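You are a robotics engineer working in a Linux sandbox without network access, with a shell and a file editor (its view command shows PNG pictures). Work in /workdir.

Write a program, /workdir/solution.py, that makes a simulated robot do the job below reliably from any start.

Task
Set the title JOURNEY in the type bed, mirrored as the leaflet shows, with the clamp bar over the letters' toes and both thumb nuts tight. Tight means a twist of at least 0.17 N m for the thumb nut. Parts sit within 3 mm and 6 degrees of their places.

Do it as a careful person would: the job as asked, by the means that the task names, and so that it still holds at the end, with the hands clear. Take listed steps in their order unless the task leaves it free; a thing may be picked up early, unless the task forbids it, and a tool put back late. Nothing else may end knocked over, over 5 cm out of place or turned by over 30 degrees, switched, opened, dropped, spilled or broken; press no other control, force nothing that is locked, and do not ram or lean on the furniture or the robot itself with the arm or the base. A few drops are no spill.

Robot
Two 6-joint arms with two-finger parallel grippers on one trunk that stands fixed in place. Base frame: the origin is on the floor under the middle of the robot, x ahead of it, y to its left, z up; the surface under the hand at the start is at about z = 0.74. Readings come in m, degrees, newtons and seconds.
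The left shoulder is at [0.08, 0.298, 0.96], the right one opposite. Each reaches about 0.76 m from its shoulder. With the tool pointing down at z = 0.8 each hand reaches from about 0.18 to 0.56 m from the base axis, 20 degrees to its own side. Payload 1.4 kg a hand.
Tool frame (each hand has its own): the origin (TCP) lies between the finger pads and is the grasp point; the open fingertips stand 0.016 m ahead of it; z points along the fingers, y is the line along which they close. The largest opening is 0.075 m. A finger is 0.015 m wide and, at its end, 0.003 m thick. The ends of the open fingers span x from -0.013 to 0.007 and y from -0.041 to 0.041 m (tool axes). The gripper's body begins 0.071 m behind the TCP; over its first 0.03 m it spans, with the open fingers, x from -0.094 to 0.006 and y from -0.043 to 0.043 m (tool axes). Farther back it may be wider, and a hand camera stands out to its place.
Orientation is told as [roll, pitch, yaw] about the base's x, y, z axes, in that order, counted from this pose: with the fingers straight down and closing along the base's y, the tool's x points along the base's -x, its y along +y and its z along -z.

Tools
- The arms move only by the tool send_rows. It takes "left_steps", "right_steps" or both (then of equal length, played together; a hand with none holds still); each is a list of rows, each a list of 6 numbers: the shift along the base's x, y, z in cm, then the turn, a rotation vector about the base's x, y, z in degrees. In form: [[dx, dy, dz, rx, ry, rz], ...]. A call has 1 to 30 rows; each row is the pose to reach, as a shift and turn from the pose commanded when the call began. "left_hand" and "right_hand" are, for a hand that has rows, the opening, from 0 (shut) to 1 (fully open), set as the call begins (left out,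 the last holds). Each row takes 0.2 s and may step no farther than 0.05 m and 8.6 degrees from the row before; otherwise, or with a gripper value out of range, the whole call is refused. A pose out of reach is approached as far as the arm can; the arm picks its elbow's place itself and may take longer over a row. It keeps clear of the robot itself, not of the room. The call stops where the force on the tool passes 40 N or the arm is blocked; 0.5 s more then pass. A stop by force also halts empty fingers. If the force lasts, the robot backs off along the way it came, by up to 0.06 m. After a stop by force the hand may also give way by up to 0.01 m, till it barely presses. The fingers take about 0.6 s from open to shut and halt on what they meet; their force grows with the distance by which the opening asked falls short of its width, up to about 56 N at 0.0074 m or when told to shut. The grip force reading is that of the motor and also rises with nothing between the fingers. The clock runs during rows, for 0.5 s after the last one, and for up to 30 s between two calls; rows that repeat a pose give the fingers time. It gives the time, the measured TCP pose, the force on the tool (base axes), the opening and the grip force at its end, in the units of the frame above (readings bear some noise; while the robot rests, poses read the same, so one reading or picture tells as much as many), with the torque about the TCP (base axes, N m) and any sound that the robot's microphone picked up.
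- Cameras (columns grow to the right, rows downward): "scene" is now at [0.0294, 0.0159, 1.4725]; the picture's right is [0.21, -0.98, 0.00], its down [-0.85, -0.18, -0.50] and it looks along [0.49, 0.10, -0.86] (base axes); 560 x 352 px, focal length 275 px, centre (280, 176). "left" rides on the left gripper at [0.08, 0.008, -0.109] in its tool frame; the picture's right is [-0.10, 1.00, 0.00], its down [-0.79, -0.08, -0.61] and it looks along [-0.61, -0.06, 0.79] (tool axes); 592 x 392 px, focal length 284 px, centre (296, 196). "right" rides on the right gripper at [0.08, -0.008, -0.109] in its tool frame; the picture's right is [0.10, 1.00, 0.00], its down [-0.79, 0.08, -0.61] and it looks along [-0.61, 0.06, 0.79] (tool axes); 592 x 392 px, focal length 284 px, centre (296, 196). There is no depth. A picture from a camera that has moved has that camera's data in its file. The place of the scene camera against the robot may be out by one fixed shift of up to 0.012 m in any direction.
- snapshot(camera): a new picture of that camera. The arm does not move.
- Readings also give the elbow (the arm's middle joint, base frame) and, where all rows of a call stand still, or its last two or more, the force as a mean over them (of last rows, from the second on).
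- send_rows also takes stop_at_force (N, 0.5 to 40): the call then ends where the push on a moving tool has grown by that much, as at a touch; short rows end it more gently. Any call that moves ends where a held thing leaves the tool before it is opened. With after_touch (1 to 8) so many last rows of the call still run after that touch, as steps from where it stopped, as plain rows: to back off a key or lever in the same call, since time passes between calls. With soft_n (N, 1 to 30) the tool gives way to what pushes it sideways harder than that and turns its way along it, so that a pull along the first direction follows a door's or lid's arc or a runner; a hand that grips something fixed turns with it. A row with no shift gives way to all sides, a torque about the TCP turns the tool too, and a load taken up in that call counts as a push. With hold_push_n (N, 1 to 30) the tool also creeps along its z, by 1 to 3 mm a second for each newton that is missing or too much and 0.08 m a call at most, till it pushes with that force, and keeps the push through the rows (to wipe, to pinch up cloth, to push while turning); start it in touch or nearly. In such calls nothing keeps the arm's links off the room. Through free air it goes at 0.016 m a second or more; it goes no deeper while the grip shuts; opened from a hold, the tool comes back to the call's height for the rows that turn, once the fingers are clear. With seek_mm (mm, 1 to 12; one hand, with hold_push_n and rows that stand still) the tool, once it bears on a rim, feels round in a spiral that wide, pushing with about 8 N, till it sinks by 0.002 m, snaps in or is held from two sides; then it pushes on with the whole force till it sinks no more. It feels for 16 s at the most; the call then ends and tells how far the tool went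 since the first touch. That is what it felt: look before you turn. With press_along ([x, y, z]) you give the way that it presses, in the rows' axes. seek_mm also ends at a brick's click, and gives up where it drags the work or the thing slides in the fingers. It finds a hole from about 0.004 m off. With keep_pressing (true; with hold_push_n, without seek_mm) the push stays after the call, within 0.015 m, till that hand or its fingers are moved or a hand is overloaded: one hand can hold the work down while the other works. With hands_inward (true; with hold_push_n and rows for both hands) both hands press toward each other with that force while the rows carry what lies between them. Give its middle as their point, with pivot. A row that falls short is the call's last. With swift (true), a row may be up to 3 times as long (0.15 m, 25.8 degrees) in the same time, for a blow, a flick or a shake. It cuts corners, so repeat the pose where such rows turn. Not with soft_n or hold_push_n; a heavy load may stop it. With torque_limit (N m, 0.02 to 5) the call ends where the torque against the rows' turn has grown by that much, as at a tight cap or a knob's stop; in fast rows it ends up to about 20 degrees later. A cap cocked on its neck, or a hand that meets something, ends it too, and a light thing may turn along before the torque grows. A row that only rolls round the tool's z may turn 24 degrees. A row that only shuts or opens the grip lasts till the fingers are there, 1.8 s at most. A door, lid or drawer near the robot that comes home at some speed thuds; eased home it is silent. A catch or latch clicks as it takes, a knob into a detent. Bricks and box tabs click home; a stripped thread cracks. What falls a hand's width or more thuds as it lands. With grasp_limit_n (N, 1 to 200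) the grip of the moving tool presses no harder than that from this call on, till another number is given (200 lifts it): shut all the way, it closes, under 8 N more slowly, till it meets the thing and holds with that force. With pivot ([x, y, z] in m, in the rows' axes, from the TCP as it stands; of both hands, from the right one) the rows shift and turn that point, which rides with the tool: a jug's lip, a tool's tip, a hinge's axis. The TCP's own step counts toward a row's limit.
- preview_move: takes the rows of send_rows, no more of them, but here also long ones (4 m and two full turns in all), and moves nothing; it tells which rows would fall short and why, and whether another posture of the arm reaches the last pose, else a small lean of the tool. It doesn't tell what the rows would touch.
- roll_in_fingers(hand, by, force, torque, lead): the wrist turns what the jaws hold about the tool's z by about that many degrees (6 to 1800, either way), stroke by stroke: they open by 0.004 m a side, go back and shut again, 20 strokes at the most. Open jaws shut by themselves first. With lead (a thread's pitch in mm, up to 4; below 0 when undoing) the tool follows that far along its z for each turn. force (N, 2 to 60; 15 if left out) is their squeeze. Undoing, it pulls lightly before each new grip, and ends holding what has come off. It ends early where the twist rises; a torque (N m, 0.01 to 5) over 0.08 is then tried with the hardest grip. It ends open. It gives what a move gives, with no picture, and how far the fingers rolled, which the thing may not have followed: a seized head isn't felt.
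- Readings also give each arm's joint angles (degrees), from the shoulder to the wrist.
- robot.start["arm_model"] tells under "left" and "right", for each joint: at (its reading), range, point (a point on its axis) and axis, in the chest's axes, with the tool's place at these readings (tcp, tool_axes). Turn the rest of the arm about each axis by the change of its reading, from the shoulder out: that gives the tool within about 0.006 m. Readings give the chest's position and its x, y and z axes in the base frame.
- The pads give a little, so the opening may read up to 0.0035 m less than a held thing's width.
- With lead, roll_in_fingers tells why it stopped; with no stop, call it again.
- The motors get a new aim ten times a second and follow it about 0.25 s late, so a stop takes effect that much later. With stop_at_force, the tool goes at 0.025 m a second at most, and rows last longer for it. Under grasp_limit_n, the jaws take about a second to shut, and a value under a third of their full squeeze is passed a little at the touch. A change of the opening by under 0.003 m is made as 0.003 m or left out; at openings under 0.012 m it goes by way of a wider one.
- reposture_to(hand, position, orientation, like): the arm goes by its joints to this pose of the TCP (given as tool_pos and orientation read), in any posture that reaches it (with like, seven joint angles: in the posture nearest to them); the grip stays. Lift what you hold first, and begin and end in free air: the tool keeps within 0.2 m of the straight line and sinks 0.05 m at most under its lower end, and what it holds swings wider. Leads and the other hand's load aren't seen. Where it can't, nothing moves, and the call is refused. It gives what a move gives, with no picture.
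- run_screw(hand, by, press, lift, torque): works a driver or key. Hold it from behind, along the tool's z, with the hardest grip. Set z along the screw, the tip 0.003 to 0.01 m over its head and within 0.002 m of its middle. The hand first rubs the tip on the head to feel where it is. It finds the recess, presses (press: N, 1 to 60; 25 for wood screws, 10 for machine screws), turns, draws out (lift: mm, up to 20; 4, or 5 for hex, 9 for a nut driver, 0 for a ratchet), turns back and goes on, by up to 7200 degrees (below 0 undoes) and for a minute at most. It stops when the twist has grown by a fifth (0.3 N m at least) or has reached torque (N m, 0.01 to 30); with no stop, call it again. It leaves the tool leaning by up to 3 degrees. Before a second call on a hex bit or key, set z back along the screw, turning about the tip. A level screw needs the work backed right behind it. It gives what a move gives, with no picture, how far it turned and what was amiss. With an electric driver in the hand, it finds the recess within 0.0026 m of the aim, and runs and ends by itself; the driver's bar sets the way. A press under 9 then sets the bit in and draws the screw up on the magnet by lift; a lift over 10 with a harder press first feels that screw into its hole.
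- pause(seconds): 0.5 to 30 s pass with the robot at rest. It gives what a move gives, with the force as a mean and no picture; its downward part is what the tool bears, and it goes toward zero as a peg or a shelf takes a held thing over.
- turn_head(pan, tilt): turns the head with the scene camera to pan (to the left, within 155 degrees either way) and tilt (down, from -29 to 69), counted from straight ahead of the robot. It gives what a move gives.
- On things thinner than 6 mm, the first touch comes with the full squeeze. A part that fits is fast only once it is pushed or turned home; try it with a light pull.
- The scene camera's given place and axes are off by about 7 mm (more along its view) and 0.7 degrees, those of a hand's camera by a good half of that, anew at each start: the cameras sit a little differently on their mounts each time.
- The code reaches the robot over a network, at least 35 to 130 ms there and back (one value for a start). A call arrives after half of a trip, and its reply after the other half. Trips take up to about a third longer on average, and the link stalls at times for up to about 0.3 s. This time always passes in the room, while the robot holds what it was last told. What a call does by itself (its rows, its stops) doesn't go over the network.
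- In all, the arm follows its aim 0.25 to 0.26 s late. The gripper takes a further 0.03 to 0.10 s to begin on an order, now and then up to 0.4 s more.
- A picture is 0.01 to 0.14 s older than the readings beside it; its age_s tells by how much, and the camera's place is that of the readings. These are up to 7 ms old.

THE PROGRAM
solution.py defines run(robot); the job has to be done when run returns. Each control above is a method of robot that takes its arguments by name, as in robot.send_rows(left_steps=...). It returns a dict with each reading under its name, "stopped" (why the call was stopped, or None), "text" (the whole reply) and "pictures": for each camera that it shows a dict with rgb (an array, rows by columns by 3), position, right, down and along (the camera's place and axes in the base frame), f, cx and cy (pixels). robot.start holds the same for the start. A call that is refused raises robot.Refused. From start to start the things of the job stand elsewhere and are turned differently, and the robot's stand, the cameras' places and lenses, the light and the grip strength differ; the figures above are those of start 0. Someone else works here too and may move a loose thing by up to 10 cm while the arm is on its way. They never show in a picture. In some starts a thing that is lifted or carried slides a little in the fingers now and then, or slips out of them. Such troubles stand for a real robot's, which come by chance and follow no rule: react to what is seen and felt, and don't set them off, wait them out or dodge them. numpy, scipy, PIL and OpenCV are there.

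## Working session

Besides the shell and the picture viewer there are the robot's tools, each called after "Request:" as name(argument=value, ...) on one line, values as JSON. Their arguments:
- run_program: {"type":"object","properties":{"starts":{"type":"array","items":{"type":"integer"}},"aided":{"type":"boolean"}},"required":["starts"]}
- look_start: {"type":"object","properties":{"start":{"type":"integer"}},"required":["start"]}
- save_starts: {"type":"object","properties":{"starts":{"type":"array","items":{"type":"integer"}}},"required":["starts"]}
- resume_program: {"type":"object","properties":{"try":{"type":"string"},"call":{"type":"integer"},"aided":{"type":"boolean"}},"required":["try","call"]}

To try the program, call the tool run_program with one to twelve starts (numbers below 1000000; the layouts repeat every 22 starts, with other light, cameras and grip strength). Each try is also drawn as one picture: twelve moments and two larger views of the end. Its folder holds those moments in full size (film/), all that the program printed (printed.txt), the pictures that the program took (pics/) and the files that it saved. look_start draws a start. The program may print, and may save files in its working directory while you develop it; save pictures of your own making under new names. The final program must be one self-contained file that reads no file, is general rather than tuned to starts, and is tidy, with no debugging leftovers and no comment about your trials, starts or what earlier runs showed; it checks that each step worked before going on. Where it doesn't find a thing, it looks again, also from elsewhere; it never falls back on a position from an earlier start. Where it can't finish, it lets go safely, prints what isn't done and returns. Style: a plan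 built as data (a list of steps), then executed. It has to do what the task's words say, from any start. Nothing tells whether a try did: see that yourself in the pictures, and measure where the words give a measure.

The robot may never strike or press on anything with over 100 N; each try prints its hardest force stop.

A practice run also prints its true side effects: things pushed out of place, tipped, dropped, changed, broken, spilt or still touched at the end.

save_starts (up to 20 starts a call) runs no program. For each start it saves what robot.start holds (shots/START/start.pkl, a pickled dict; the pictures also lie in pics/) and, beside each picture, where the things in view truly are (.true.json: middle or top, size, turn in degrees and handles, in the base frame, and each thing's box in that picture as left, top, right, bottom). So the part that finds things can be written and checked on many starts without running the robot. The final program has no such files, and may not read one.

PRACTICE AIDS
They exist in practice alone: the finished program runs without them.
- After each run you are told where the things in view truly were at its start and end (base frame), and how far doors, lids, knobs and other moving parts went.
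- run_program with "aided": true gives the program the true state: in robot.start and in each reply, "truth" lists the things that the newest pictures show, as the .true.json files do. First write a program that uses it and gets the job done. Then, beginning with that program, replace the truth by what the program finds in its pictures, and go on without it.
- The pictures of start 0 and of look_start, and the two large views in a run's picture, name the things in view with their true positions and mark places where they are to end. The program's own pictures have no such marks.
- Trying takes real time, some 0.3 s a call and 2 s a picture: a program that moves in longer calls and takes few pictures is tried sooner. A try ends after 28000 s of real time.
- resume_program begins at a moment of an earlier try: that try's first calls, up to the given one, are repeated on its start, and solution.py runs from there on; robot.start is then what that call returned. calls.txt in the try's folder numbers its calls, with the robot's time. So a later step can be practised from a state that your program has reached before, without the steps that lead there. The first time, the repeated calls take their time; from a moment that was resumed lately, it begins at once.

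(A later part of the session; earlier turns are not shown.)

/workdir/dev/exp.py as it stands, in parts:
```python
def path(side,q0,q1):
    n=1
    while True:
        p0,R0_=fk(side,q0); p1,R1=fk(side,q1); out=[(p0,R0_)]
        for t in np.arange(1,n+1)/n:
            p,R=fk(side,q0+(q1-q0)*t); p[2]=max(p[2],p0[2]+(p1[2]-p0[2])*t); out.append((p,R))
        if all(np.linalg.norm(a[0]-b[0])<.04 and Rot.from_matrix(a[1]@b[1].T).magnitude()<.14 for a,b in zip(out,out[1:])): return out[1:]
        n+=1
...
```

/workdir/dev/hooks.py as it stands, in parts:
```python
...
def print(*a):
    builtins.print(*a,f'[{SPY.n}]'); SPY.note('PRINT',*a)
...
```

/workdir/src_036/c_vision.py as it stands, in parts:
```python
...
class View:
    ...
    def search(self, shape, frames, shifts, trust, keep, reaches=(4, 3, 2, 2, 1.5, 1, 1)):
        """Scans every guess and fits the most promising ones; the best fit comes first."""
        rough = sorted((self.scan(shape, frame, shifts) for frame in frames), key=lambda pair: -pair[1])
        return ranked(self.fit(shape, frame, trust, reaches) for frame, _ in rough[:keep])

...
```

```bash
cd /workdir; cat > dev/seq.py <<'E'
import sys,re,glob,os
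for pat in sys.argv[1:]:
  for r in sorted(glob.glob(f'/workdir/runs/{pat}*')):
    if not os.path.exists(r+'/trace.txt'): continue
    cur=None; out=[]
    def flush():
        if cur and out: print(os.path.basename(r)[:3]+'_'+r.split('start')[1],cur,' '.join(out))
    for l in open(r+'/trace.txt'):
        m=re.search(r'# STEP \d+ (.*)',l)
        if m:
            flush(); out=[]; cur=m.group(1)[-1] if m.group(1).startswith('set the') else None
        if not cur: continue
        m=re.search(r'# held (\[.*?\]) lag (\[.*?\])',l)
        if m:
            h=eval(m.group(1)); g=eval(m.group(2)); out.append(f'({h[4]:.1f},{h[5]:.1f},{h[0]:.0f}|{g[5]:.0f})')
        if '# dab' in l: out.append('d')
        if 'caught' in l: out.append('C' if 'True' in l else 'X')
        if 'PRINT' in l: out.append('!'+l.split(':')[-1].strip()[:30])
        m=re.search(r'# part (\w) (\[.*?\]) ([\d.]+)',l)
        if m and m.group(1)==cur: h=eval(m.group(2)); out.append(f'P[{h[0]:.0f},{h[4]:.1f},{h[5]:.1f}]{m.group(3)}')
    flush()
E
python3 dev/seq.py 036 | cut -c1-260
```

```text
036_102 J (10.4,19.0,-0|-2) (10.2,17.5,-0|-4) (15.4,12.8,-2|-7) C (12.7,13.2,-3|1) (12.4,13.3,-3|1) (12.6,13.1,-3|-4) P[-0,0.0,1.1]0.85
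036_102 O (11.2,21.4,-0|-2) (11.0,19.0,-0|-6) (15.5,14.6,-2|-7) C (13.2,15.3,-2|0) (13.1,15.5,-2|0) (13.8,15.3,-3|-4) P[0,0.2,1.5]0.92
036_102 U (10.6,20.7,-0|-1) (11.5,19.1,-0|-5) (15.2,14.5,-2|-7) C (12.8,15.2,-2|1) (12.3,16.0,-2|-0) (13.1,15.0,-3|-4) P[0,0.1,2.0]0.92
036_102 R (11.0,22.2,-0|-2) (11.4,18.3,-0|-6) (15.5,13.8,-2|-7) C (12.6,15.1,-3|-0) (12.5,16.3,-3|-1) (13.2,14.2,-3|-4) P[-0,-0.3,1.0]0.9
036_102 Y (9.5,22.7,-0|-4) (7.9,18.4,-1|-7) (14.8,14.8,-2|-7) C (14.7,15.3,-2|0) (14.7,14.9,-2|0) (14.9,14.8,-2|-4) P[-0,0.1,1.3]0.89
036_102 E (11.7,23.6,0|-3) (10.1,18.2,-0|-6) (15.3,14.1,-2|-7) C (14.9,14.5,-1|0) (14.9,14.2,-1|0) (15.5,13.8,-2|-4) P[0,0.2,1.8]0.85
036_102 N (10.4,24.3,-0|-3) (10.4,18.2,-0|-6) (15.2,14.2,-2|-7) C (12.3,15.0,-3|0) (12.0,16.1,-3|-1) (12.8,15.2,-4|-4) P[-1,0.7,1.0]0.9
036_102 U (10.2,34.2,-0|-14) d (11.8,18.8,-0|-6) (15.7,14.6,-2|-7) C (13.7,15.1,-2|1) (13.5,15.0,-3|1) (14.7,14.9,-3|-4) P[0,0.6,1.9]0.88 P[-0,2.2,2.9]0.8 P[-0,2.3,3.2]0.78 !U.
036_102 O (10.2,23.1,-0|-2) (10.2,18.5,-0|-6) (15.7,14.1,-2|-7) C (13.2,14.5,-3|1) (13.0,14.6,-3|1) (13.6,14.8,-4|-4) P[-0,0.3,2.4]0.9
036_102 U (9.2,36.8,-1|-12) d (11.7,18.7,-0|-4) (15.8,14.4,-2|-7) C (12.8,15.7,-3|-0) (13.0,16.5,-3|-1) (13.3,15.3,-4|-4) P[0,-0.1,2.3]0.84
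036_102 E (10.2,34.1,-0|-14) d (10.7,17.8,-0|-8) (16.1,14.0,-2|-7) C (15.8,14.6,-2|0) (15.8,14.2,-2|0) (16.0,14.1,-2|-4) P[-0,0.3,1.3]0.88
036_102 N (10.1,32.9,-0|-13) d (13.1,16.9,-0|-6) (15.2,13.5,-2|-8) C (12.5,15.9,-3|-1) (12.3,17.8,-4|-3) (12.9,16.3,-4|-6) P[-0,0.4,0.8]0.9
036_103 J (11.8,23.4,-0|-2) (11.6,17.9,-0|-5) (16.0,13.4,-2|-7) C (15.2,13.9,-2|0) (15.2,14.1,-2|0) (16.4,13.6,-2|-4) P[-1,0.7,0.2]0.74
036_103 O (11.8,24.3,0|-3) (11.1,19.8,0|-8) (15.1,15.8,-2|-7) C (14.8,16.6,-2|0) (14.7,16.6,-2|-0) (15.1,16.3,-2|-5) P[-0,0.4,2.8]0.85
036_103 U (12.2,22.8,0|-3) (12.9,16.6,0|-5) (15.4,16.4,-1|-11) C (14.8,17.3,-1|0) (14.6,17.5,-1|-0) (15.2,17.2,-1|-5) P[-1,0.2,2.1]0.78
036_103 R (10.4,20.7,0|-2) (10.6,18.4,0|-5) (16.1,12.9,-1|-6) C (14.6,13.5,-1|0) (14.9,13.6,-1|0) (16.0,13.4,-1|-5) P[-1,0.1,3.7]0.85
036_103 Y (10.4,24.3,-0|-3) (11.3,16.5,-0|-5) (16.9,11.7,-1|-6) C (14.3,14.0,-2|-1) (14.0,13.9,-2|-1) (14.6,11.7,-2|-4) P[-1,0.7,-0.3]0.9
036_103 E (10.6,22.9,-0|-2) (11.2,17.2,-0|-4) (15.8,12.2,-1|-6) C (13.4,14.4,-2|-1) (13.0,14.2,-2|-1) (13.6,12.4,-2|-4) P[-0,0.0,2.8]0.91
036_103 N (12.3,32.1,0|-12) d d (12.8,16.4,0|-5) (15.5,11.9,-1|-7) C (14.9,12.5,-1|0) (15.0,12.6,-1|0) (15.5,12.2,-1|-4) P[-1,0.1,1.7]0.72
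036_104 J (11.3,23.9,0|-3) (11.2,19.4,0|-8) (15.6,14.6,-2|-6) C (15.1,15.6,-1|-0) (14.9,15.4,-1|0) (15.6,15.2,-2|-4) P[-2,1.3,1.8]0.68
036_104 O !the held thing left the tool; 
036_104 O (11.5,22.3,0|-3) (11.3,19.3,0|-7) (16.6,14.6,-1|-7) C (15.4,15.5,-1|-0) (15.7,15.7,-1|-0) (15.8,15.0,-1|-4) P[-1,1.0,2.5]0.84
036_104 U (13.4,22.2,1|-3) (13.9,18.5,1|-7) (15.9,17.9,-1|-11) C (15.4,18.7,-0|0) (15.7,18.9,-0|-0) (15.9,18.3,-1|-4) P[-2,0.5,2.6]0.66
036_104 R (12.6,22.1,0|-1) (13.4,16.8,0|-3) (15.8,14.6,-1|-9) C (15.1,15.5,-1|0) (15.1,15.6,-1|-0) (15.8,15.1,-1|-5) P[-1,0.4,2.4]0.79
036_104 Y (10.5,24.8,-0|-3) (12.7,15.4,0|-4) (14.9,13.0,-2|-9) C (12.5,14.7,-2|-1) (12.5,14.5,-2|-0) (12.5,13.5,-3|-4) P[-1,0.2,2.9]0.84
036_104 E (12.6,23.2,0|-3) (12.6,18.2,0|-6) (15.3,13.0,-1|-6) C (13.1,16.4,-1|-2) (13.0,14.7,-2|-1) (13.3,13.3,-2|-4) P[-2,0.3,1.6]0.77
036_104 N (12.1,23.7,0|-3) (11.4,18.6,-0|-6) (15.8,14.0,-1|-7) C (15.3,14.5,-1|0) (15.2,14.5,-1|0) (15.6,14.1,-1|-4) P[-1,-0.4,1.6]0.75
036_105 J (11.5,22.4,-0|-1) (11.2,15.1,-0|-1) (15.0,10.9,-2|-8) C (14.1,11.2,-2|1) (13.8,11.3,-2|1) (14.3,11.4,-3|-4) P[-0,0.1,1.8]0.69
036_105 O (10.6,22.5,0|-2) (11.2,20.7,0|-8) (16.4,16.6,-1|-8) C (15.7,16.7,-1|1) (15.6,16.9,-2|1) (16.1,16.9,-2|-4) P[-1,0.4,2.8]0.81
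036_105 U (10.8,21.8,-0|-1) (11.3,20.2,-0|-6) (16.2,15.5,-2|-7) C (15.4,16.3,-2|0) (15.6,16.9,-2|-0) (16.3,16.1,-2|-4) P[-0,0.2,2.7]0.77
036_105 R (11.4,22.3,0|-2) (11.9,14.9,0|-2) (14.8,14.8,-1|-12) C (14.3,15.4,-1|1) (14.3,15.8,-1|0) (14.5,15.4,-2|-4) P[-1,0.1,1.3]0.83
036_105 Y (11.4,23.2,0|-3) (11.7,20.5,0|-8) (17.0,15.7,-1|-7) C (15.3,17.8,-1|-2) (14.7,17.6,-2|-1) (16.5,15.9,-2|-5) P[-1,0.4,1.9]0.86
036_105 E (11.5,22.3,-0|-1) (11.6,19.3,-0|-6) (16.3,14.7,-1|-7) C (14.1,15.7,-2|-0) (14.1,15.2,-2|-0) (15.5,14.7,-2|-5) P[-0,0.0,2.8]0.87
036_105 N (10.8,35.2,0|-16) d (10.6,20.1,0|-7) (16.4,15.8,-2|-8) C (15.7,15.9,-2|1) (15.8,16.3,-2|1) (16.2,16.0,-2|-4) P[-0,-0.2,1.9]0.88
036_106 J (10.3,25.4,-0|-4) (10.2,17.4,-0|-6) (14.9,12.6,-2|-7) C (12.7,13.5,-2|0) (12.6,13.1,-2|1) (12.7,13.1,-3|-4) P[-1,0.3,2.2]0.81
036_106 O (9.8,24.6,-0|-3) (9.4,18.4,-0|-7) (15.6,14.4,-2|-7) X (15.7,14.5,-4|-8) X (15.4,16.8,-7|-10) X !the O doesn't go down into the
036_106 O (11.2,24.2,-0|-4) (10.2,19.1,-0|-8) (16.4,14.7,-2|-7) C (14.1,15.2,-2|1) (14.1,15.2,-3|1) (14.2,15.1,-3|-4) P[-0,0.1,2.1]0.84
036_106 U (9.8,24.8,-0|-4) (10.7,20.1,-0|-10) (15.3,18.4,-2|-10) X (15.3,19.3,-4|-8) (15.3,19.8,-8|-12) !the U doesn't go down into the
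036_106 U (11.4,23.1,-0|-4) (11.1,20.1,-0|-9) (14.9,16.2,-2|-8) C (12.8,16.4,-2|1) (12.7,17.3,-2|0) (12.8,16.5,-3|-4) P[-0,-0.1,2.6]0.8
036_106 R (11.0,23.9,-0|-4) (10.5,19.0,-0|-8) (15.4,14.4,-1|-7) C (13.0,14.7,-2|1) (12.9,16.2,-2|-1) (13.2,14.4,-2|-4) P[-0,0.2,2.0]0.86
036_106 Y (10.1,25.3,-0|-5) (10.2,18.6,-0|-8) (15.7,14.2,-2|-7) X (15.6,15.5,-4|-8) X (15.6,18.8,-7|-10) X !the Y doesn't go down into the
036_106 Y (10.2,23.8,-0|-4) (10.0,19.0,-0|-8) (15.2,14.7,-2|-7) X (15.1,15.7,-3|-8) X (15.2,18.6,-6|-10) X !the Y doesn't go down into the
036_106 Y (10.3,25.4,-0|-4) (9.6,19.1,-0|-8) (15.5,15.0,-2|-7) X (15.6,16.9,-4|-9) X (15.4,19.5,-7|-10) !the Y doesn't go down into the
036_106 Y (9.7,27.1,-0|-4) (9.2,18.9,-1|-8) (16.0,15.2,-2|-8) X (15.7,16.5,-4|-9) X (15.8,18.4,-7|-10) X !the Y doesn't go down into the
036_106 Y (11.4,24.6,0|-3) (11.0,18.8,0|-7) (16.0,15.0,-1|-8) X (16.1,15.8,-3|-9) X (15.7,17.8,-6|-10) X !the Y doesn't go down into the !the held thing left the tool; 
036_106 Y (11.9,23.5,0|-4) (12.1,18.2,0|-7) (15.6,14.1,-1|-7) C (15.1,15.8,-1|-1) (15.2,15.8,-1|-1) (15.3,13.8,-1|-4) P[-0,0.6,2.2]0.87
036_106 E (9.5,23.3,-0|-4) (8.9,18.3,-1|-7) (15.1,14.1,-2|-7) C (14.8,15.5,-2|-1) (14.9,15.4,-2|-1) (14.9,14.0,-2|-4) P[0,0.4,2.1]0.79
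036_106 N (11.4,24.0,-0|-4) (11.0,18.2,-0|-7) (15.5,13.6,-2|-7) C (13.1,14.7,-3|0) (13.0,15.2,-3|-0) (13.0,14.6,-3|-5) P[-0,-0.6,1.1]0.86
036_107 J (13.0,21.3,0|-3) (13.1,15.5,1|-3) (15.0,13.5,-1|-9) C (14.8,15.7,-1|-1) (14.8,15.8,-1|-2) (15.1,13.7,-2|-4) P[-1,0.8,1.3]0.89
036_107 O (10.6,22.2,-0|-2) (11.4,20.0,-0|-7) (15.5,15.4,-2|-6) C (14.7,15.9,-2|1) (14.8,15.9,-2|0) (15.1,15.6,-3|-4) P[-1,0.8,3.1]0.82
036_107 U (11.7,22.0,0|-2) (11.2,19.8,0|-6) (14.9,15.5,-2|-6) C (14.9,18.8,-2|-2) (14.5,18.7,-2|-2) (15.2,17.0,-2|-6) P[-1,0.7,1.9]0.83
036_107 R (12.1,23.3,0|-3) (13.9,15.4,0|-3) (15.5,13.7,-1|-9) C (15.2,14.4,-1|0) (15.5,14.6,-1|-0) (15.4,14.2,-1|-5) P[-0,0.4,3.4]0.84
036_107 Y (14.4,22.7,1|-2) (14.1,14.4,0|-2) (16.4,14.7,-1|-11) C (14.6,16.7,-1|-1) (14.6,16.5,-1|-0) (14.9,15.0,-2|-4) P[-1,0.7,0.7]0.87
036_107 E (12.1,21.6,0|-2) (13.6,14.8,0|-2) (15.0,12.5,-1|-9) C (13.8,13.7,-1|-0) (13.6,13.8,-1|-0) (13.7,13.4,-2|-5) P[-0,0.7,2.2]0.85
036_107 N (13.2,23.4,0|-3) (13.5,14.9,0|-3) (14.6,12.6,-1|-9) C (14.3,13.1,-1|0) (14.2,13.0,-1|0) (14.8,12.8,-2|-4) P[-1,0.6,1.6]0.87
036_91 J (11.2,20.6,0|-2) (11.1,17.9,0|-5) (15.6,13.5,-1|-8) C (14.7,13.5,-1|1) (14.6,13.6,-1|1) (15.0,13.4,-2|-4) P[-1,0.6,0.8]0.76
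036_91 O (10.6,22.7,-0|-2) (10.9,19.2,-0|-6) (15.6,14.8,-1|-7) C (14.4,15.0,-1|1) (14.5,15.1,-1|1) (15.3,14.9,-2|-4) P[0,0.4,3.1]0.81
036_91 U (11.5,23.0,0|-2) (11.4,20.9,0|-8) (16.4,16.7,-1|-8) X !the left arm was held up (it f
036_91 U (10.4,21.6,-0|-2) (10.6,19.7,-0|-7) (16.0,15.4,-1|-8) C (15.5,15.8,-1|1) (15.5,16.0,-1|1) (15.7,15.5,-2|-4) P[-1,0.6,0.6]0.72
036_91 R (11.1,21.6,-0|-2) (11.7,18.5,0|-5) (15.7,13.9,-1|-7) C (15.3,14.5,-1|0) (15.0,14.4,-1|1) (15.2,14.1,-2|-4) P[-0,0.3,2.2]0.92
036_91 Y (11.5,23.8,0|-3) (11.7,18.3,0|-6) (17.0,13.1,-1|-7) C (14.8,14.5,-2|-1) (14.9,14.5,-2|-1) (15.4,13.4,-2|-5) P[-0,-0.3,1.2]0.93
036_91 E (11.0,22.4,0|-3) (11.1,18.5,0|-6) (15.4,14.0,-1|-7) C (12.3,15.2,-2|-0) (12.3,15.2,-2|-1) (13.1,14.9,-3|-5) P[0,-0.0,2.1]0.89
036_91 N (11.2,23.6,0|-3) (13.1,14.9,0|-3) (15.3,13.6,-1|-10) C (14.9,14.1,-1|1) (15.0,14.5,-0|0) (15.3,14.3,-1|-5) P[-0,0.0,1.8]0.93
036_91 Y !the held thing left the tool; 
036_91 Y (11.6,26.7,-0|-4) (11.8,23.0,0|-12) (24.8,23.5,1|-12) (30.2,23.8,1|-12) (33.0,23.8,2|-11) !the Y doesn't go down into the
036_91 Y (11.9,24.8,0|-4) (11.7,18.7,0|-8) (15.7,13.8,-2|-7) C (14.3,16.4,-2|-2) (14.2,16.5,-2|-2) (14.7,14.6,-3|-5) P[-0,0.1,2.0]0.95
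036_93 J (10.5,22.7,-0|-2) (10.5,16.0,-0|-3) (15.2,11.7,-2|-7) C (12.7,12.9,-2|0) (12.4,12.8,-3|0) (13.0,12.4,-3|-4) P[-0,0.3,1.3]0.82
036_93 O (11.4,22.9,-0|-2) (11.9,19.1,-0|-7) (15.1,14.5,-2|-7) C (12.5,15.5,-2|0) (12.5,15.6,-3|0) (13.1,15.1,-3|-4) P[-0,0.3,2.1]0.89
036_93 U (11.2,21.8,-0|-1) (11.1,20.5,-0|-6) (15.0,16.2,-2|-7) C (11.9,16.8,-3|1) (12.0,17.1,-3|0) (12.5,16.7,-3|-4) P[0,-0.1,2.3]0.91
036_93 R (10.4,22.6,-0|-3) (10.2,18.7,-0|-6) (14.7,14.6,-2|-7) C (12.3,15.4,-3|0) (11.9,15.6,-3|0) (12.3,15.4,-3|-4) P[-1,0.4,1.1]0.94
036_93 Y (12.3,23.4,0|-3) (11.3,18.8,0|-7) (16.3,13.9,-1|-6) C (16.4,14.8,-0|-0) (16.3,14.1,-0|0) (16.4,14.1,-1|-5) P[-0,0.5,1.8]0.91
036_93 E (12.9,22.1,0|-2) (13.3,17.5,0|-5) (15.5,15.1,-1|-9) C (15.3,17.0,-1|-1) (15.5,17.1,-1|-2) (15.8,15.0,-1|-4) P[0,0.5,2.1]0.89
036_93 N (11.3,33.4,-0|-13) d (10.7,18.4,-0|-6) (15.3,13.9,-2|-6) C (12.2,14.8,-2|0) (11.9,15.3,-2|-0) (12.8,14.5,-3|-4) P[0,0.3,1.8]0.89
036_95 J (11.7,23.4,0|-2) (11.6,16.0,0|-3) (15.1,11.1,-2|-6) C (14.4,11.9,-2|0) (14.4,12.0,-2|0) (14.8,11.8,-2|-4) P[-0,0.4,1.5]0.74
036_95 O (11.8,22.5,0|-2) (12.7,16.8,0|-4) (15.6,16.5,-1|-11) C (14.8,17.5,-1|-0) (14.9,17.7,-1|-0) (15.5,17.0,-1|-4) P[0,0.8,3.2]0.83
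036_95 U (11.9,23.0,0|-2) (12.0,22.0,0|-9) (17.2,17.7,-1|-7) C (16.6,18.3,-1|0) (16.6,18.2,-1|0) (17.0,17.8,-1|-4) P[-1,0.8,2.2]0.76
036_95 R (11.2,22.1,0|-2) (12.5,15.7,0|-3) (15.9,13.9,-1|-10) C (15.0,14.7,-1|0) (14.9,15.1,-1|-0) (15.6,14.5,-1|-5) P[-0,-0.2,1.9]0.86
036_95 Y (10.9,22.3,0|-1) (12.8,17.3,0|-4) (15.9,15.7,-1|-9) C (12.7,16.6,-3|-0) (12.5,16.3,-3|-0) (12.7,16.0,-3|-5) P[1,-1.2,-0.1]0.79
036_95 E (10.8,23.8,0|-3) (11.8,14.9,0|-3) (15.5,13.6,-1|-10) C (12.8,14.7,-2|-0) (12.5,14.7,-2|-0) (14.0,13.9,-2|-4) P[0,0.1,2.8]0.88
036_95 N (11.2,21.1,-0|-1) (10.9,19.3,-0|-6) (16.5,14.7,-1|-7) C (15.9,15.6,-1|0) (15.9,16.1,-1|-0) (16.2,14.9,-2|-4) P[0,-0.2,2.6]0.8
036_96 J (11.2,22.0,-0|-2) (10.7,19.9,-0|-7) (15.4,15.4,-2|-7) C (15.5,18.1,-2|-2) (15.7,18.3,-2|-2) (15.6,15.5,-2|-4) P[-1,1.5,2.7]0.79
036_96 O (11.0,23.0,0|-2) (10.7,20.8,-0|-8) (16.6,16.4,-2|-7) C (16.7,18.1,-2|-0) (16.9,18.5,-2|-1) (16.8,16.9,-2|-4) P[0,0.7,1.7]0.79
036_96 U (10.8,22.5,0|-3) (10.7,21.0,0|-9) (16.0,16.5,-2|-7) C (16.4,18.3,-2|-1) (16.5,18.6,-2|-1) (16.3,17.0,-2|-4) P[-0,0.3,3.2]0.77
036_96 R (10.0,22.5,0|-2) (10.2,18.9,0|-5) (15.1,13.8,-2|-7) C (15.2,14.4,-2|0) (15.3,14.3,-2|0) (15.2,13.7,-3|-4) P[0,1.0,2.6]0.75
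036_96 Y (11.0,21.9,-0|-2) (10.6,17.6,-0|-4) (15.6,13.1,-2|-7) C (13.9,14.5,-2|-1) (14.0,14.6,-2|-1) (14.0,13.6,-3|-5) P[-0,-0.1,2.2]0.89
036_96 E (9.4,22.1,-0|-2) (9.6,20.1,-0|-7) (15.2,15.6,-2|-7) C (13.5,16.4,-3|0) (13.5,16.8,-3|-0) (13.5,16.4,-4|-5) P[0,1.0,3.1]0.76
036_96 N (10.6,23.0,-0|-2) (10.6,19.6,-0|-6) (15.6,14.7,-2|-7) C (15.6,16.7,-2|-1) (15.8,16.5,-2|-1) (15.7,14.9,-3|-4) P[-0,1.2,3.0]0.8
036_97 J (11.4,24.8,-0|-4) (10.5,18.4,-0|-7) (15.8,14.5,-1|-8) C (14.6,15.0,-1|0) (14.7,15.0,-1|0) (15.3,14.6,-1|-4) P[1,0.4,2.1]0.87
036_97 O (11.0,25.0,-0|-4) (11.4,20.9,-0|-10) (15.8,16.8,-1|-8) C (14.7,17.1,-1|1) (14.7,17.1,-1|1) (15.2,16.9,-1|-4) P[1,0.2,3.6]0.88
036_97 U (11.7,23.8,-0|-4) (11.9,20.7,-0|-10) (16.1,16.4,-1|-7) C (15.0,17.5,-1|-0) (15.2,17.8,-1|-0) (15.8,17.6,-1|-5) P[1,0.3,3.0]0.83
036_97 R (11.3,22.6,0|-3) (11.6,19.6,0|-7) (16.1,15.4,-1|-7) C (15.0,16.1,-1|0) (15.1,17.2,-0|-1) (15.9,17.2,-1|-6) P[0,0.4,2.5]0.92
036_97 Y (10.9,25.4,0|-4) (11.4,18.4,0|-8) (17.4,14.1,-0|-7) C (14.8,14.3,-1|1) (14.3,14.3,-1|0) (16.0,13.7,-2|-4) P[0,0.5,1.9]0.91
036_97 E (11.5,21.7,0|-4) (13.0,15.9,0|-5) (15.9,14.0,-1|-10) C (13.3,15.3,-1|-0) (12.8,14.5,-1|0) (14.6,14.6,-1|-5) P[1,0.2,3.1]0.92
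036_97 N (12.0,25.3,0|-4) (12.5,17.6,0|-7) (16.5,13.9,-0|-8) C (15.7,14.6,0|0) (16.0,15.6,0|-1) (16.6,14.7,-0|-5) P[1,0.3,2.2]0.87
036_98 J (11.5,23.0,0|-2) (10.9,17.4,-0|-5) (15.9,12.9,-2|-7) C (15.4,13.8,-2|-0) (15.0,13.7,-2|-0) (15.8,13.2,-2|-4) P[-0,0.7,0.8]0.79
036_98 O (12.0,22.5,0|-2) (12.6,15.0,0|-2) (15.8,14.3,-1|-11) C (15.1,15.4,-1|-0) (15.4,15.4,-1|-0) (15.5,15.2,-1|-5) P[0,0.3,2.7]0.89
036_98 U (10.7,22.4,-0|-2) (10.8,21.5,-0|-9) (15.4,17.1,-2|-7) C (14.5,18.3,-1|-0) (14.6,18.1,-1|-0) (15.4,17.6,-2|-5) P[0,0.2,2.1]0.83
036_98 R (11.2,23.4,0|-2) (11.4,19.8,0|-7) (17.3,14.4,-1|-6) C (16.6,14.8,-1|0) (16.7,15.1,-1|0) (16.9,14.8,-1|-5) P[-0,0.5,1.1]0.9
036_98 Y (11.4,21.7,-0|-2) (11.7,17.9,-0|-5) (15.9,14.8,-2|-8) C (13.2,15.3,-2|1) (12.8,15.3,-2|1) (14.5,15.0,-3|-4) P[-0,0.3,0.6]0.91
036_98 E (11.7,22.2,0|-2) (12.1,19.0,0|-6) (16.5,14.2,-1|-7) C (13.9,15.1,-1|0) (13.7,14.9,-2|0) (15.1,14.2,-2|-4) P[0,0.2,2.1]0.9
036_98 N (11.6,21.6,-0|-1) (11.0,17.6,0|-4) (15.8,12.8,-1|-7) C (15.1,13.6,-1|0) (15.1,13.7,-1|-0) (15.6,13.4,-1|-5) P[-0,0.1,0.9]0.79
```

```bash
cd /workdir; python3 dev/seq.py 028 029 033 034 | grep -E " X|!" | cut -c1-280; python3 dev/seq.py 028 029 033 034 036 | wc -l
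```

```text
028_67 U (11.8,25.0,0|-2) (11.5,20.3,0|-7) (15.5,15.7,-1|-7) (9.1,8.5,-4|7) (18.7,25.3,2|-7) X (28.3,25.5,2|-12) (38.1,26.1,2|-12) !the U doesn't go down into the
028_71 U !the held thing left the tool; 
028_73 R !the left arm was held up (it f !the left arm was held up (it f !the left arm was held up (it f !the left arm was held up (it f
028_73 R !the R is not to be seen. !the force on the tool passed i !the force on the tool passed i !the force on the tool passed i
028_73 R !the R is not to be seen. !the force on the tool passed i !the force on the tool passed i !the force on the tool passed i
028_73 R !the R is not to be seen. !the force on the tool passed i !the force on the tool passed i !the force on the tool passed i
028_73 R !the R is not to be seen. !the force on the tool passed i !the force on the tool passed i !the force on the tool passed i
028_73 R !the R is not to be seen. !the force on the tool passed i !the force on the tool passed i !the force on the tool passed i
028_73 R !the R is not to be seen. !the force on the tool passed i !the force on the tool passed i !the force on the tool passed i
028_74 N (10.2,24.4,-0|-3) (10.0,18.2,-0|-6) (14.5,16.2,-1|-10) (15.9,17.9,-3|-1) (5.2,18.4,-1|-1) X (12.2,17.1,-1|-10) (15.6,18.4,-3|-1) (3.5,18.5,-1|-0) X (11.7,17.3,-2|-10) (15.3,17.7,-2|0) (1.1,19.4,-1|-1) X !the N doesn't go down into the
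028_75 Y !the left hand can't get at the
028_75 Y !the left hand can't get at the
028_75 Y !the left hand can't get at the
028_75 Y !the left hand can't get at the
028_75 Y !the left hand can't get at the
028_75 Y !the left hand can't get at the
028_75 Y !the left hand can't get at the
029_75 R !neither hand can get at the R.
029_75 R !neither hand can get at the R.
029_75 R !neither hand can get at the R.
029_75 R !neither hand can get at the R.
029_75 R !neither hand can get at the R.
029_75 R !neither hand can get at the R.
029_75 R !neither hand can get at the R.
029_76 Y (12.8,27.7,0|-2) d d d d d (12.9,28.4,0|-2) d d d d d (12.0,28.6,0|-2) d d d d d !the Y doesn't go into its plac
029_76 E !the left arm was held up (out 
029_77 N (12.1,34.5,0|-12) d d (11.2,22.5,0|-11) (17.7,22.4,-0|-11) (26.0,22.6,-1|-12) (35.7,22.4,-0|-11) !the N doesn't go down into the
029_80 R !the left arm was held up (out 
029_80 R !the left arm was held up (out 
029_80 R !the left arm was held up (out 
029_80 R !the left arm was held up (out 
029_80 R !the left arm was held up (out 
029_80 R !the left arm was held up (out 
029_80 R !the left arm was held up (out 
029_81 U (11.0,29.3,0|-2) d d d d d (13.3,39.8,1|-14) d d d d d (13.1,40.0,1|-14) d d d d d !the U doesn't go into its plac
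029_82 J !the left fingers shut to 31 mm
029_82 J !the left arm was held up (out  !the left arm was held up (out  !the left arm was held up (out  !the left arm was held up (out  !the left arm was held up (out 
029_83 Y !the Y couldn't be lined up wit
029_83 E (11.8,28.3,0|-3) d d d d d (10.5,37.9,0|-13) d d d d d (13.2,39.8,0|-14) d d d d d !the E doesn't go into its plac
029_83 E (12.3,26.8,-0|-2) (13.0,19.3,0|-6) (16.2,15.2,-1|-8) (11.4,12.0,-4|3) (21.0,25.0,2|-8) X (18.4,24.0,-0|-12) !the left arm was held up (it f
029_83 Y !the Y couldn't be lined up wit
029_83 R (12.6,24.9,0|-4) (12.1,21.0,0|-10) (16.0,16.5,-1|-7) (16.7,18.4,-3|-1) (13.0,16.5,0|1) (16.1,18.8,-1|-1) C (16.6,16.9,-2|-3) P[0,-0.1,2.7]0.67 P[-0,-0.4,3.3]0.45 P[-1,-1.4,5.1]0.43 !R.
029_83 R (12.5,23.2,0|-3) (12.3,20.2,0|-8) (16.3,15.2,-1|-7) (4.5,5.3,-5|10) X (14.7,11.9,-5|-18) !the left arm was held up (out 
033_80 Y (9.4,24.4,-0|-2) (6.5,24.1,-1|-11) (13.2,24.2,-2|-11) (17.3,25.4,-3|-12) (27.5,16.6,-3|-3) (36.6,15.9,-3|2) X !the Y doesn't go down into the
033_80 Y (9.1,23.4,-1|-3) (8.6,23.2,-1|-12) (15.3,24.0,-2|-12) (21.0,25.2,-2|-12) (31.3,18.0,-3|-4) (42.5,17.1,-3|2) X !the Y doesn't go down into the
033_80 Y (10.5,24.1,-0|-5) (9.2,23.5,-0|-13) (15.4,24.3,-1|-12) (19.7,25.3,-3|-12) (29.7,18.9,-3|-5) (39.1,18.5,-3|2) X !the Y doesn't go down into the
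033_80 E (11.1,23.4,0|-3) (9.2,19.1,-0|-7) (14.0,18.7,-1|-11) (16.8,17.0,-3|3) (5.9,19.9,-1|-0) X (11.1,18.3,-2|-10) (16.3,18.4,-3|1) (2.0,19.4,-2|-0) X (6.6,18.3,-3|-10) (15.3,17.9,-4|2) X !the E doesn't go down into the
033_86 O !the held thing left the tool; 
033_86 O !the O couldn't be taken the ri
033_86 O !the O couldn't be taken the ri
033_86 O !the held thing left the tool; 
033_86 O !the O is not to be seen.
033_90 Y (9.3,25.3,-0|-4) (8.9,22.8,-0|-12) (15.4,24.2,-1|-13) (18.6,24.9,-2|-12) (24.7,25.6,-3|-12) !the Y doesn't go down into the
033_90 Y (10.6,25.4,-0|-5) (10.9,22.3,-0|-13) (16.8,24.3,-1|-13) (24.3,24.8,-2|-12) (32.7,24.9,-2|-12) !the Y doesn't go down into the
033_90 Y (9.8,23.5,-1|-5) (9.7,22.6,-1|-13) (16.2,23.8,-1|-13) (20.6,24.8,-3|-12) (29.0,24.7,-3|-11) !the Y doesn't go down into the
033_90 Y (9.3,24.0,-0|-3) (8.8,23.2,-0|-11) (16.1,23.7,-1|-12) (22.6,24.3,-2|-12) (30.4,24.5,-2|-12) !the Y doesn't go down into the
034_101 O !the held thing left the tool; 
034_103 Y !the Y couldn't be lined up wit
034_91 J !the held thing left the tool; 
034_91 O (12.4,20.7,0|-1) (13.1,14.8,0|-0) (15.4,14.5,-1|-12) (15.9,15.6,-2|-0) (12.3,14.9,1|1) (15.1,15.1,-1|0) C (15.4,15.4,-1|-5) P[0,0.4,1.9]0.87 P[1,-0.6,2.0]0.92 P[0,-0.6,2.0]0.92 !O.
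034_91 O (11.0,20.9,0|0) (11.5,19.2,0|-4) (16.4,14.5,-1|-7) (16.5,15.4,-3|-0) (12.8,14.7,0|1) (16.0,14.9,-1|1) C (16.1,15.3,-1|-5) P[1,0.2,2.0]0.89 P[1,-0.7,2.6]0.92 P[1,-0.7,1.8]0.92 !O.
034_91 O (11.6,20.4,0|-0) (11.3,19.0,-0|-4) (16.2,14.4,-1|-7) (16.4,15.3,-3|-0) (13.1,14.4,-0|1) (15.7,14.7,-2|1) C (16.1,15.2,-2|-5) P[0,0.4,1.7]0.85 P[1,-0.9,2.2]0.91 P[1,-0.9,2.2]0.92 !O.
034_91 O (13.1,20.0,0|-1) (12.8,19.2,0|-5) (16.4,14.8,-1|-7) (16.4,15.5,-3|-0) (13.0,15.0,0|1) (15.7,14.8,-1|1) C (16.3,15.3,-1|-5) P[0,0.6,1.8]0.85 P[0,-0.5,1.9]0.91 P[1,-0.6,2.0]0.9 !O.
034_91 O (11.3,20.2,0|-0) (11.1,19.3,0|-5) (15.2,15.0,-1|-8) (15.3,15.4,-3|0) (12.2,14.7,0|2) (14.7,15.0,-1|1) C (15.2,15.4,-1|-4) P[0,0.4,1.8]0.88 P[1,-0.7,2.0]0.91 P[0,-0.6,2.1]0.94 !O.
034_91 O (10.7,20.5,-0|0) (11.1,18.7,-0|-4) (16.2,14.2,-2|-7) (16.8,15.2,-3|-0) (13.3,14.3,-0|1) (15.9,14.5,-1|1) C (16.2,14.9,-2|-5) P[-0,0.4,1.9]0.88 P[1,-0.6,1.9]0.92 P[0,-0.6,2.0]0.92 !O.
034_91 O (10.4,18.7,0|1) (11.1,17.8,0|-2) (15.6,13.0,-1|-7) (15.9,13.9,-3|-0) (12.7,13.5,0|1) (15.1,13.4,-1|1) C (15.4,13.8,-1|-5) P[0,0.3,1.9]0.88 P[0,-0.6,1.8]0.92 P[0,-0.6,1.8]0.93 !O.
034_93 U (10.4,21.8,-0|-2) (10.4,19.5,-0|-6) (15.2,15.0,-2|-7) (15.6,16.1,-3|0) (11.0,17.1,-1|-1) (13.6,15.3,-1|1) C (12.6,15.6,-3|-4) P[0,0.4,3.3]0.9 P[1,1.6,3.7]0.91 P[1,1.6,3.8]0.92 !U.
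034_93 U (11.7,22.2,0|-2) (11.4,19.4,0|-6) (15.2,15.0,-1|-7) (15.6,15.7,-2|1) (5.6,19.7,-1|-4) X (15.3,15.0,-3|-6) (15.0,16.2,-4|0) (3.2,19.0,-3|-3) X (15.2,15.9,-6|-8) (14.6,16.9,-7|0) (3.3,18.9,-6|-2) X !the U doesn't go down into the
034_93 O (10.0,23.0,-0|-4) (9.7,18.7,-0|-7) (14.8,14.2,-2|-7) (15.1,15.1,-4|0) (6.1,18.5,-2|-3) X (14.9,14.8,-4|-7) (14.6,15.6,-6|1) (10.2,17.2,-4|-2) (13.6,14.9,-4|1) C (12.3,15.3,-6|-4) P[-0,0.6,1.8]0.93 P[0,1.4,3.2]0.92 P[-0,1.5,3.2]0.88 !O.
034_93 R (11.5,23.9,0|-4) (11.2,18.8,0|-8) (16.6,15.1,-1|-7) (16.3,16.6,-3|-0) (11.5,18.4,-1|-2) (15.3,15.6,-1|0) C (13.8,15.9,-3|-4) P[-0,0.3,2.2]0.93 P[-2,-0.2,-0.7]0.87 P[-2,-0.1,-0.4]0.85 !R.
034_94 E (11.6,22.1,0|-3) (11.7,18.3,0|-6) (16.2,13.2,-1|-6) (16.4,15.5,-3|-1) (12.7,14.3,0|-0) (15.8,16.0,-1|-2) C (16.1,13.4,-2|-4) P[0,0.6,1.2]0.82 P[0,0.4,-0.3]0.85 P[-0,0.3,1.4]0.91 !E.
034_95 J (10.7,21.7,0|-1) (10.8,18.8,0|-5) (15.6,14.1,-2|-7) (15.6,15.2,-3|0) (11.3,14.4,-1|1) (14.6,15.7,-1|-1) C (15.5,14.6,-2|-4) P[-0,0.4,1.3]0.8 P[-1,0.4,0.1]0.91 P[-1,0.2,0.4]0.9 !J.
034_95 J (11.0,22.3,0|-2) (11.7,17.0,0|-4) (16.2,12.0,-1|-6) (16.3,13.1,-3|0) (12.2,12.6,-1|0) (15.6,14.1,-1|-1) C (16.4,12.5,-2|-4) P[0,0.5,2.1]0.79 P[-1,0.2,-0.1]0.88 P[-1,0.3,-0.2]0.91 !J.
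034_95 J (12.3,21.6,0|-2) (12.4,17.0,0|-4) (16.8,12.4,-1|-7) (16.7,13.5,-3|0) (12.6,13.0,0|0) (16.0,13.9,-0|-0) C (16.6,12.7,-1|-4) P[0,0.6,1.0]0.81 P[-1,0.5,-0.3]0.9 P[-1,0.5,0.2]0.93 !J.
034_95 O (11.3,22.5,-0|-3) (11.6,22.0,-0|-10) (16.1,17.4,-1|-7) (16.2,18.6,-3|0) (11.5,17.9,-0|0) (15.0,19.4,-1|-1) C (16.2,18.1,-2|-5) P[-0,0.7,3.0]0.86 P[0,-1.0,3.8]0.89 P[0,-0.9,3.7]0.87 !O.
034_95 O (12.5,21.2,0|-2) (12.1,17.8,0|-5) (15.3,17.6,-1|-11) (15.4,18.6,-2|0) (11.0,17.8,0|1) (14.4,19.2,-1|-1) C (15.2,18.3,-1|-5) P[-0,0.7,2.7]0.87 P[0,-1.1,4.1]0.88 P[0,-1.0,3.9]0.88 !O.
034_95 O (11.5,22.3,0|-2) (11.8,21.8,0|-9) (16.1,17.1,-1|-7) (16.2,17.7,-2|0) (11.7,17.5,-0|0) (14.9,18.0,-0|0) C (16.1,17.9,-1|-5) P[-0,0.7,2.7]0.86 P[0,-1.1,4.0]0.88 P[0,-1.0,3.8]0.88 !O.
034_95 O (11.3,23.3,-0|-3) (11.3,22.0,-0|-10) (16.8,17.5,-1|-7) (17.0,18.6,-2|0) (12.2,18.2,0|0) (15.9,19.8,-0|-1) C (16.8,17.9,-1|-4) P[0,0.7,2.9]0.86 P[0,-1.0,3.9]0.88 P[0,-0.9,3.8]0.87 !O.
034_95 O (11.3,22.1,0|-3) (11.4,21.6,0|-9) (16.6,16.9,-1|-7) (16.9,18.9,-2|-1) (12.6,17.3,0|0) (15.9,19.1,-0|-1) C (16.9,17.2,-1|-4) P[-0,0.8,2.7]0.87 P[0,-1.1,4.0]0.89 P[0,-1.0,3.8]0.89 !O.
034_95 O (12.0,23.0,-0|-2) (11.6,21.7,-0|-9) (16.2,17.4,-1|-7) (16.5,19.5,-3|-1) (11.8,17.7,-0|1) (15.5,19.5,-1|-1) C (16.0,17.7,-2|-4) P[-0,0.8,2.8]0.87 P[0,-1.0,3.7]0.88 P[0,-1.0,3.8]0.87 !O.
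034_95 O (11.0,23.3,0|-3) (11.5,21.5,0|-9) (16.0,16.9,-1|-7) (16.1,18.8,-3|-1) (11.5,17.3,-0|0) (14.6,19.0,-1|-1) C (16.0,17.8,-2|-5) P[-0,0.8,2.7]0.84 P[0,-1.2,3.9]0.89 P[0,-1.2,3.9]0.88 !O.
034_96 O (11.0,22.4,0|-2) (10.8,20.7,0|-8) (16.6,18.2,-1|-9) (17.1,19.0,-2|-0) (6.4,21.1,-1|-2) X (16.7,17.9,-3|-9) (16.9,18.8,-5|-0) (13.6,20.0,-2|-1) (15.1,18.4,-3|0) C (17.0,18.3,-4|-4) P[0,1.2,3.1]0.81
034_96 E (10.3,21.1,-0|-1) (10.1,19.7,-0|-6) (15.4,14.7,-2|-7) (15.3,15.6,-4|-0) (12.8,15.2,-1|1) (13.8,15.4,-2|0) C (12.7,15.8,-3|-6) P[0,0.3,3.4]0.81 P[-1,-0.2,1.7]0.9 P[-0,-0.5,1.6]0.91 !E.
034_96 E (11.6,22.4,-0|-1) (10.8,20.2,-0|-6) (15.5,15.8,-2|-7) (15.6,16.6,-4|-0) (12.7,15.9,-1|1) (14.1,16.2,-2|0) C (12.9,16.5,-3|-5) P[1,0.6,2.2]0.81 P[-2,-0.1,0.6]0.92 P[1,-0.1,1.4]0.92 !E.
034_96 E (10.6,20.8,-0|-2) (10.5,20.4,-0|-7) (15.1,15.5,-2|-7) (15.5,16.7,-4|-0) (12.7,16.4,-1|0) (14.1,16.4,-2|0) C (12.7,16.5,-4|-6) P[0,0.4,2.4]0.83 P[-1,-0.5,0.6]0.92 P[0,-0.5,1.6]0.91 !E.
034_96 E (11.2,23.2,-0|-2) (11.1,20.1,-0|-7) (15.6,15.6,-2|-7) (15.7,16.1,-4|0) (12.8,15.8,-1|1) (14.1,16.1,-2|0) C (13.2,16.2,-3|-5) P[0,0.5,2.1]0.79 P[-0,0.1,1.3]0.9 P[0,-0.2,1.6]0.93 !E.
034_97 U (11.1,24.4,0|-4) (11.5,20.7,0|-10) (16.9,16.4,-1|-7) (17.0,17.8,-2|-0) (11.9,16.2,-0|1) (16.2,19.1,-1|-2) C (16.8,16.7,-1|-4) P[-1,0.7,0.9]0.73 P[1,1.4,3.3]0.94 P[1,1.4,3.3]0.93 !U.
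034_97 R (11.0,23.6,0|-3) (10.8,19.9,0|-8) (17.7,15.5,-1|-7) (18.0,17.5,-2|-1) (12.3,15.8,0|1) (16.5,17.1,-0|-1) C (17.7,16.0,-1|-5) P[0,-0.3,1.0]0.93 P[-2,-0.8,-1.4]0.94 P[-0,0.2,0.8]0.94 !R.
034_98 O (11.6,22.0,0|-2) (11.7,19.2,0|-6) (16.6,14.5,-1|-7) (16.9,15.9,-3|-0) (12.4,15.1,-0|0) (15.8,16.3,-1|-1) C (16.8,15.2,-2|-5) P[0,0.6,2.9]0.88 P[0,1.4,2.5]0.94 P[0,1.6,3.1]0.94 !O.
034_98 O (11.3,21.6,-0|-2) (11.1,19.4,-0|-6) (15.0,15.0,-2|-7) (15.3,16.0,-3|0) (10.5,15.4,-0|0) (13.9,16.3,-1|-0) C (15.2,15.6,-2|-5) P[0,0.4,2.0]0.91 P[0,1.4,2.5]0.95 P[0,1.5,2.6]0.94 !O.
034_98 O (11.9,23.3,0|-2) (12.2,19.5,0|-7) (16.8,14.7,-1|-7) (16.7,15.6,-3|0) (12.4,15.5,-0|0) (15.5,15.9,-1|-0) C (16.8,15.6,-2|-6) P[1,0.5,3.4]0.91 P[1,1.6,3.2]0.95 P[-0,1.3,2.6]0.95 !O.
034_98 O (11.7,22.5,0|-1) (11.9,19.6,0|-6) (15.4,15.3,-2|-7) (15.2,16.1,-3|0) (10.9,15.5,-1|1) (14.3,16.8,-1|-1) C (15.4,16.1,-2|-5) P[0,0.3,1.6]0.92 P[0,1.4,2.9]0.95 P[-0,1.3,2.6]0.93 !O.
034_98 O (11.6,21.6,0|-1) (11.4,21.2,0|-8) (15.6,16.8,-1|-7) (15.6,17.4,-3|0) (11.2,17.2,-0|1) (14.6,18.0,-1|-0) C (15.8,17.2,-2|-5) P[0,0.2,2.5]0.91 P[0,1.4,2.9]0.94 P[0,1.4,2.9]0.94 !O.
034_98 O (10.7,21.4,0|-1) (10.6,19.6,0|-6) (15.3,15.2,-1|-7) (15.5,16.2,-3|0) (11.4,15.9,-0|0) (14.7,16.0,-1|0) C (15.6,15.9,-2|-5) P[0,0.2,2.0]0.92 P[0,1.4,3.0]0.93 P[0,1.4,2.9]0.94 !O.
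034_98 O (11.8,21.3,0|-1) (12.0,19.5,0|-5) (15.9,14.6,-1|-6) (16.2,15.5,-3|0) (11.8,15.0,-0|0) (15.0,15.6,-1|0) C (16.1,15.4,-2|-5) P[0,0.2,2.1]0.91 P[0,1.5,3.0]0.93 P[0,1.3,2.8]0.94 !O.
445
```

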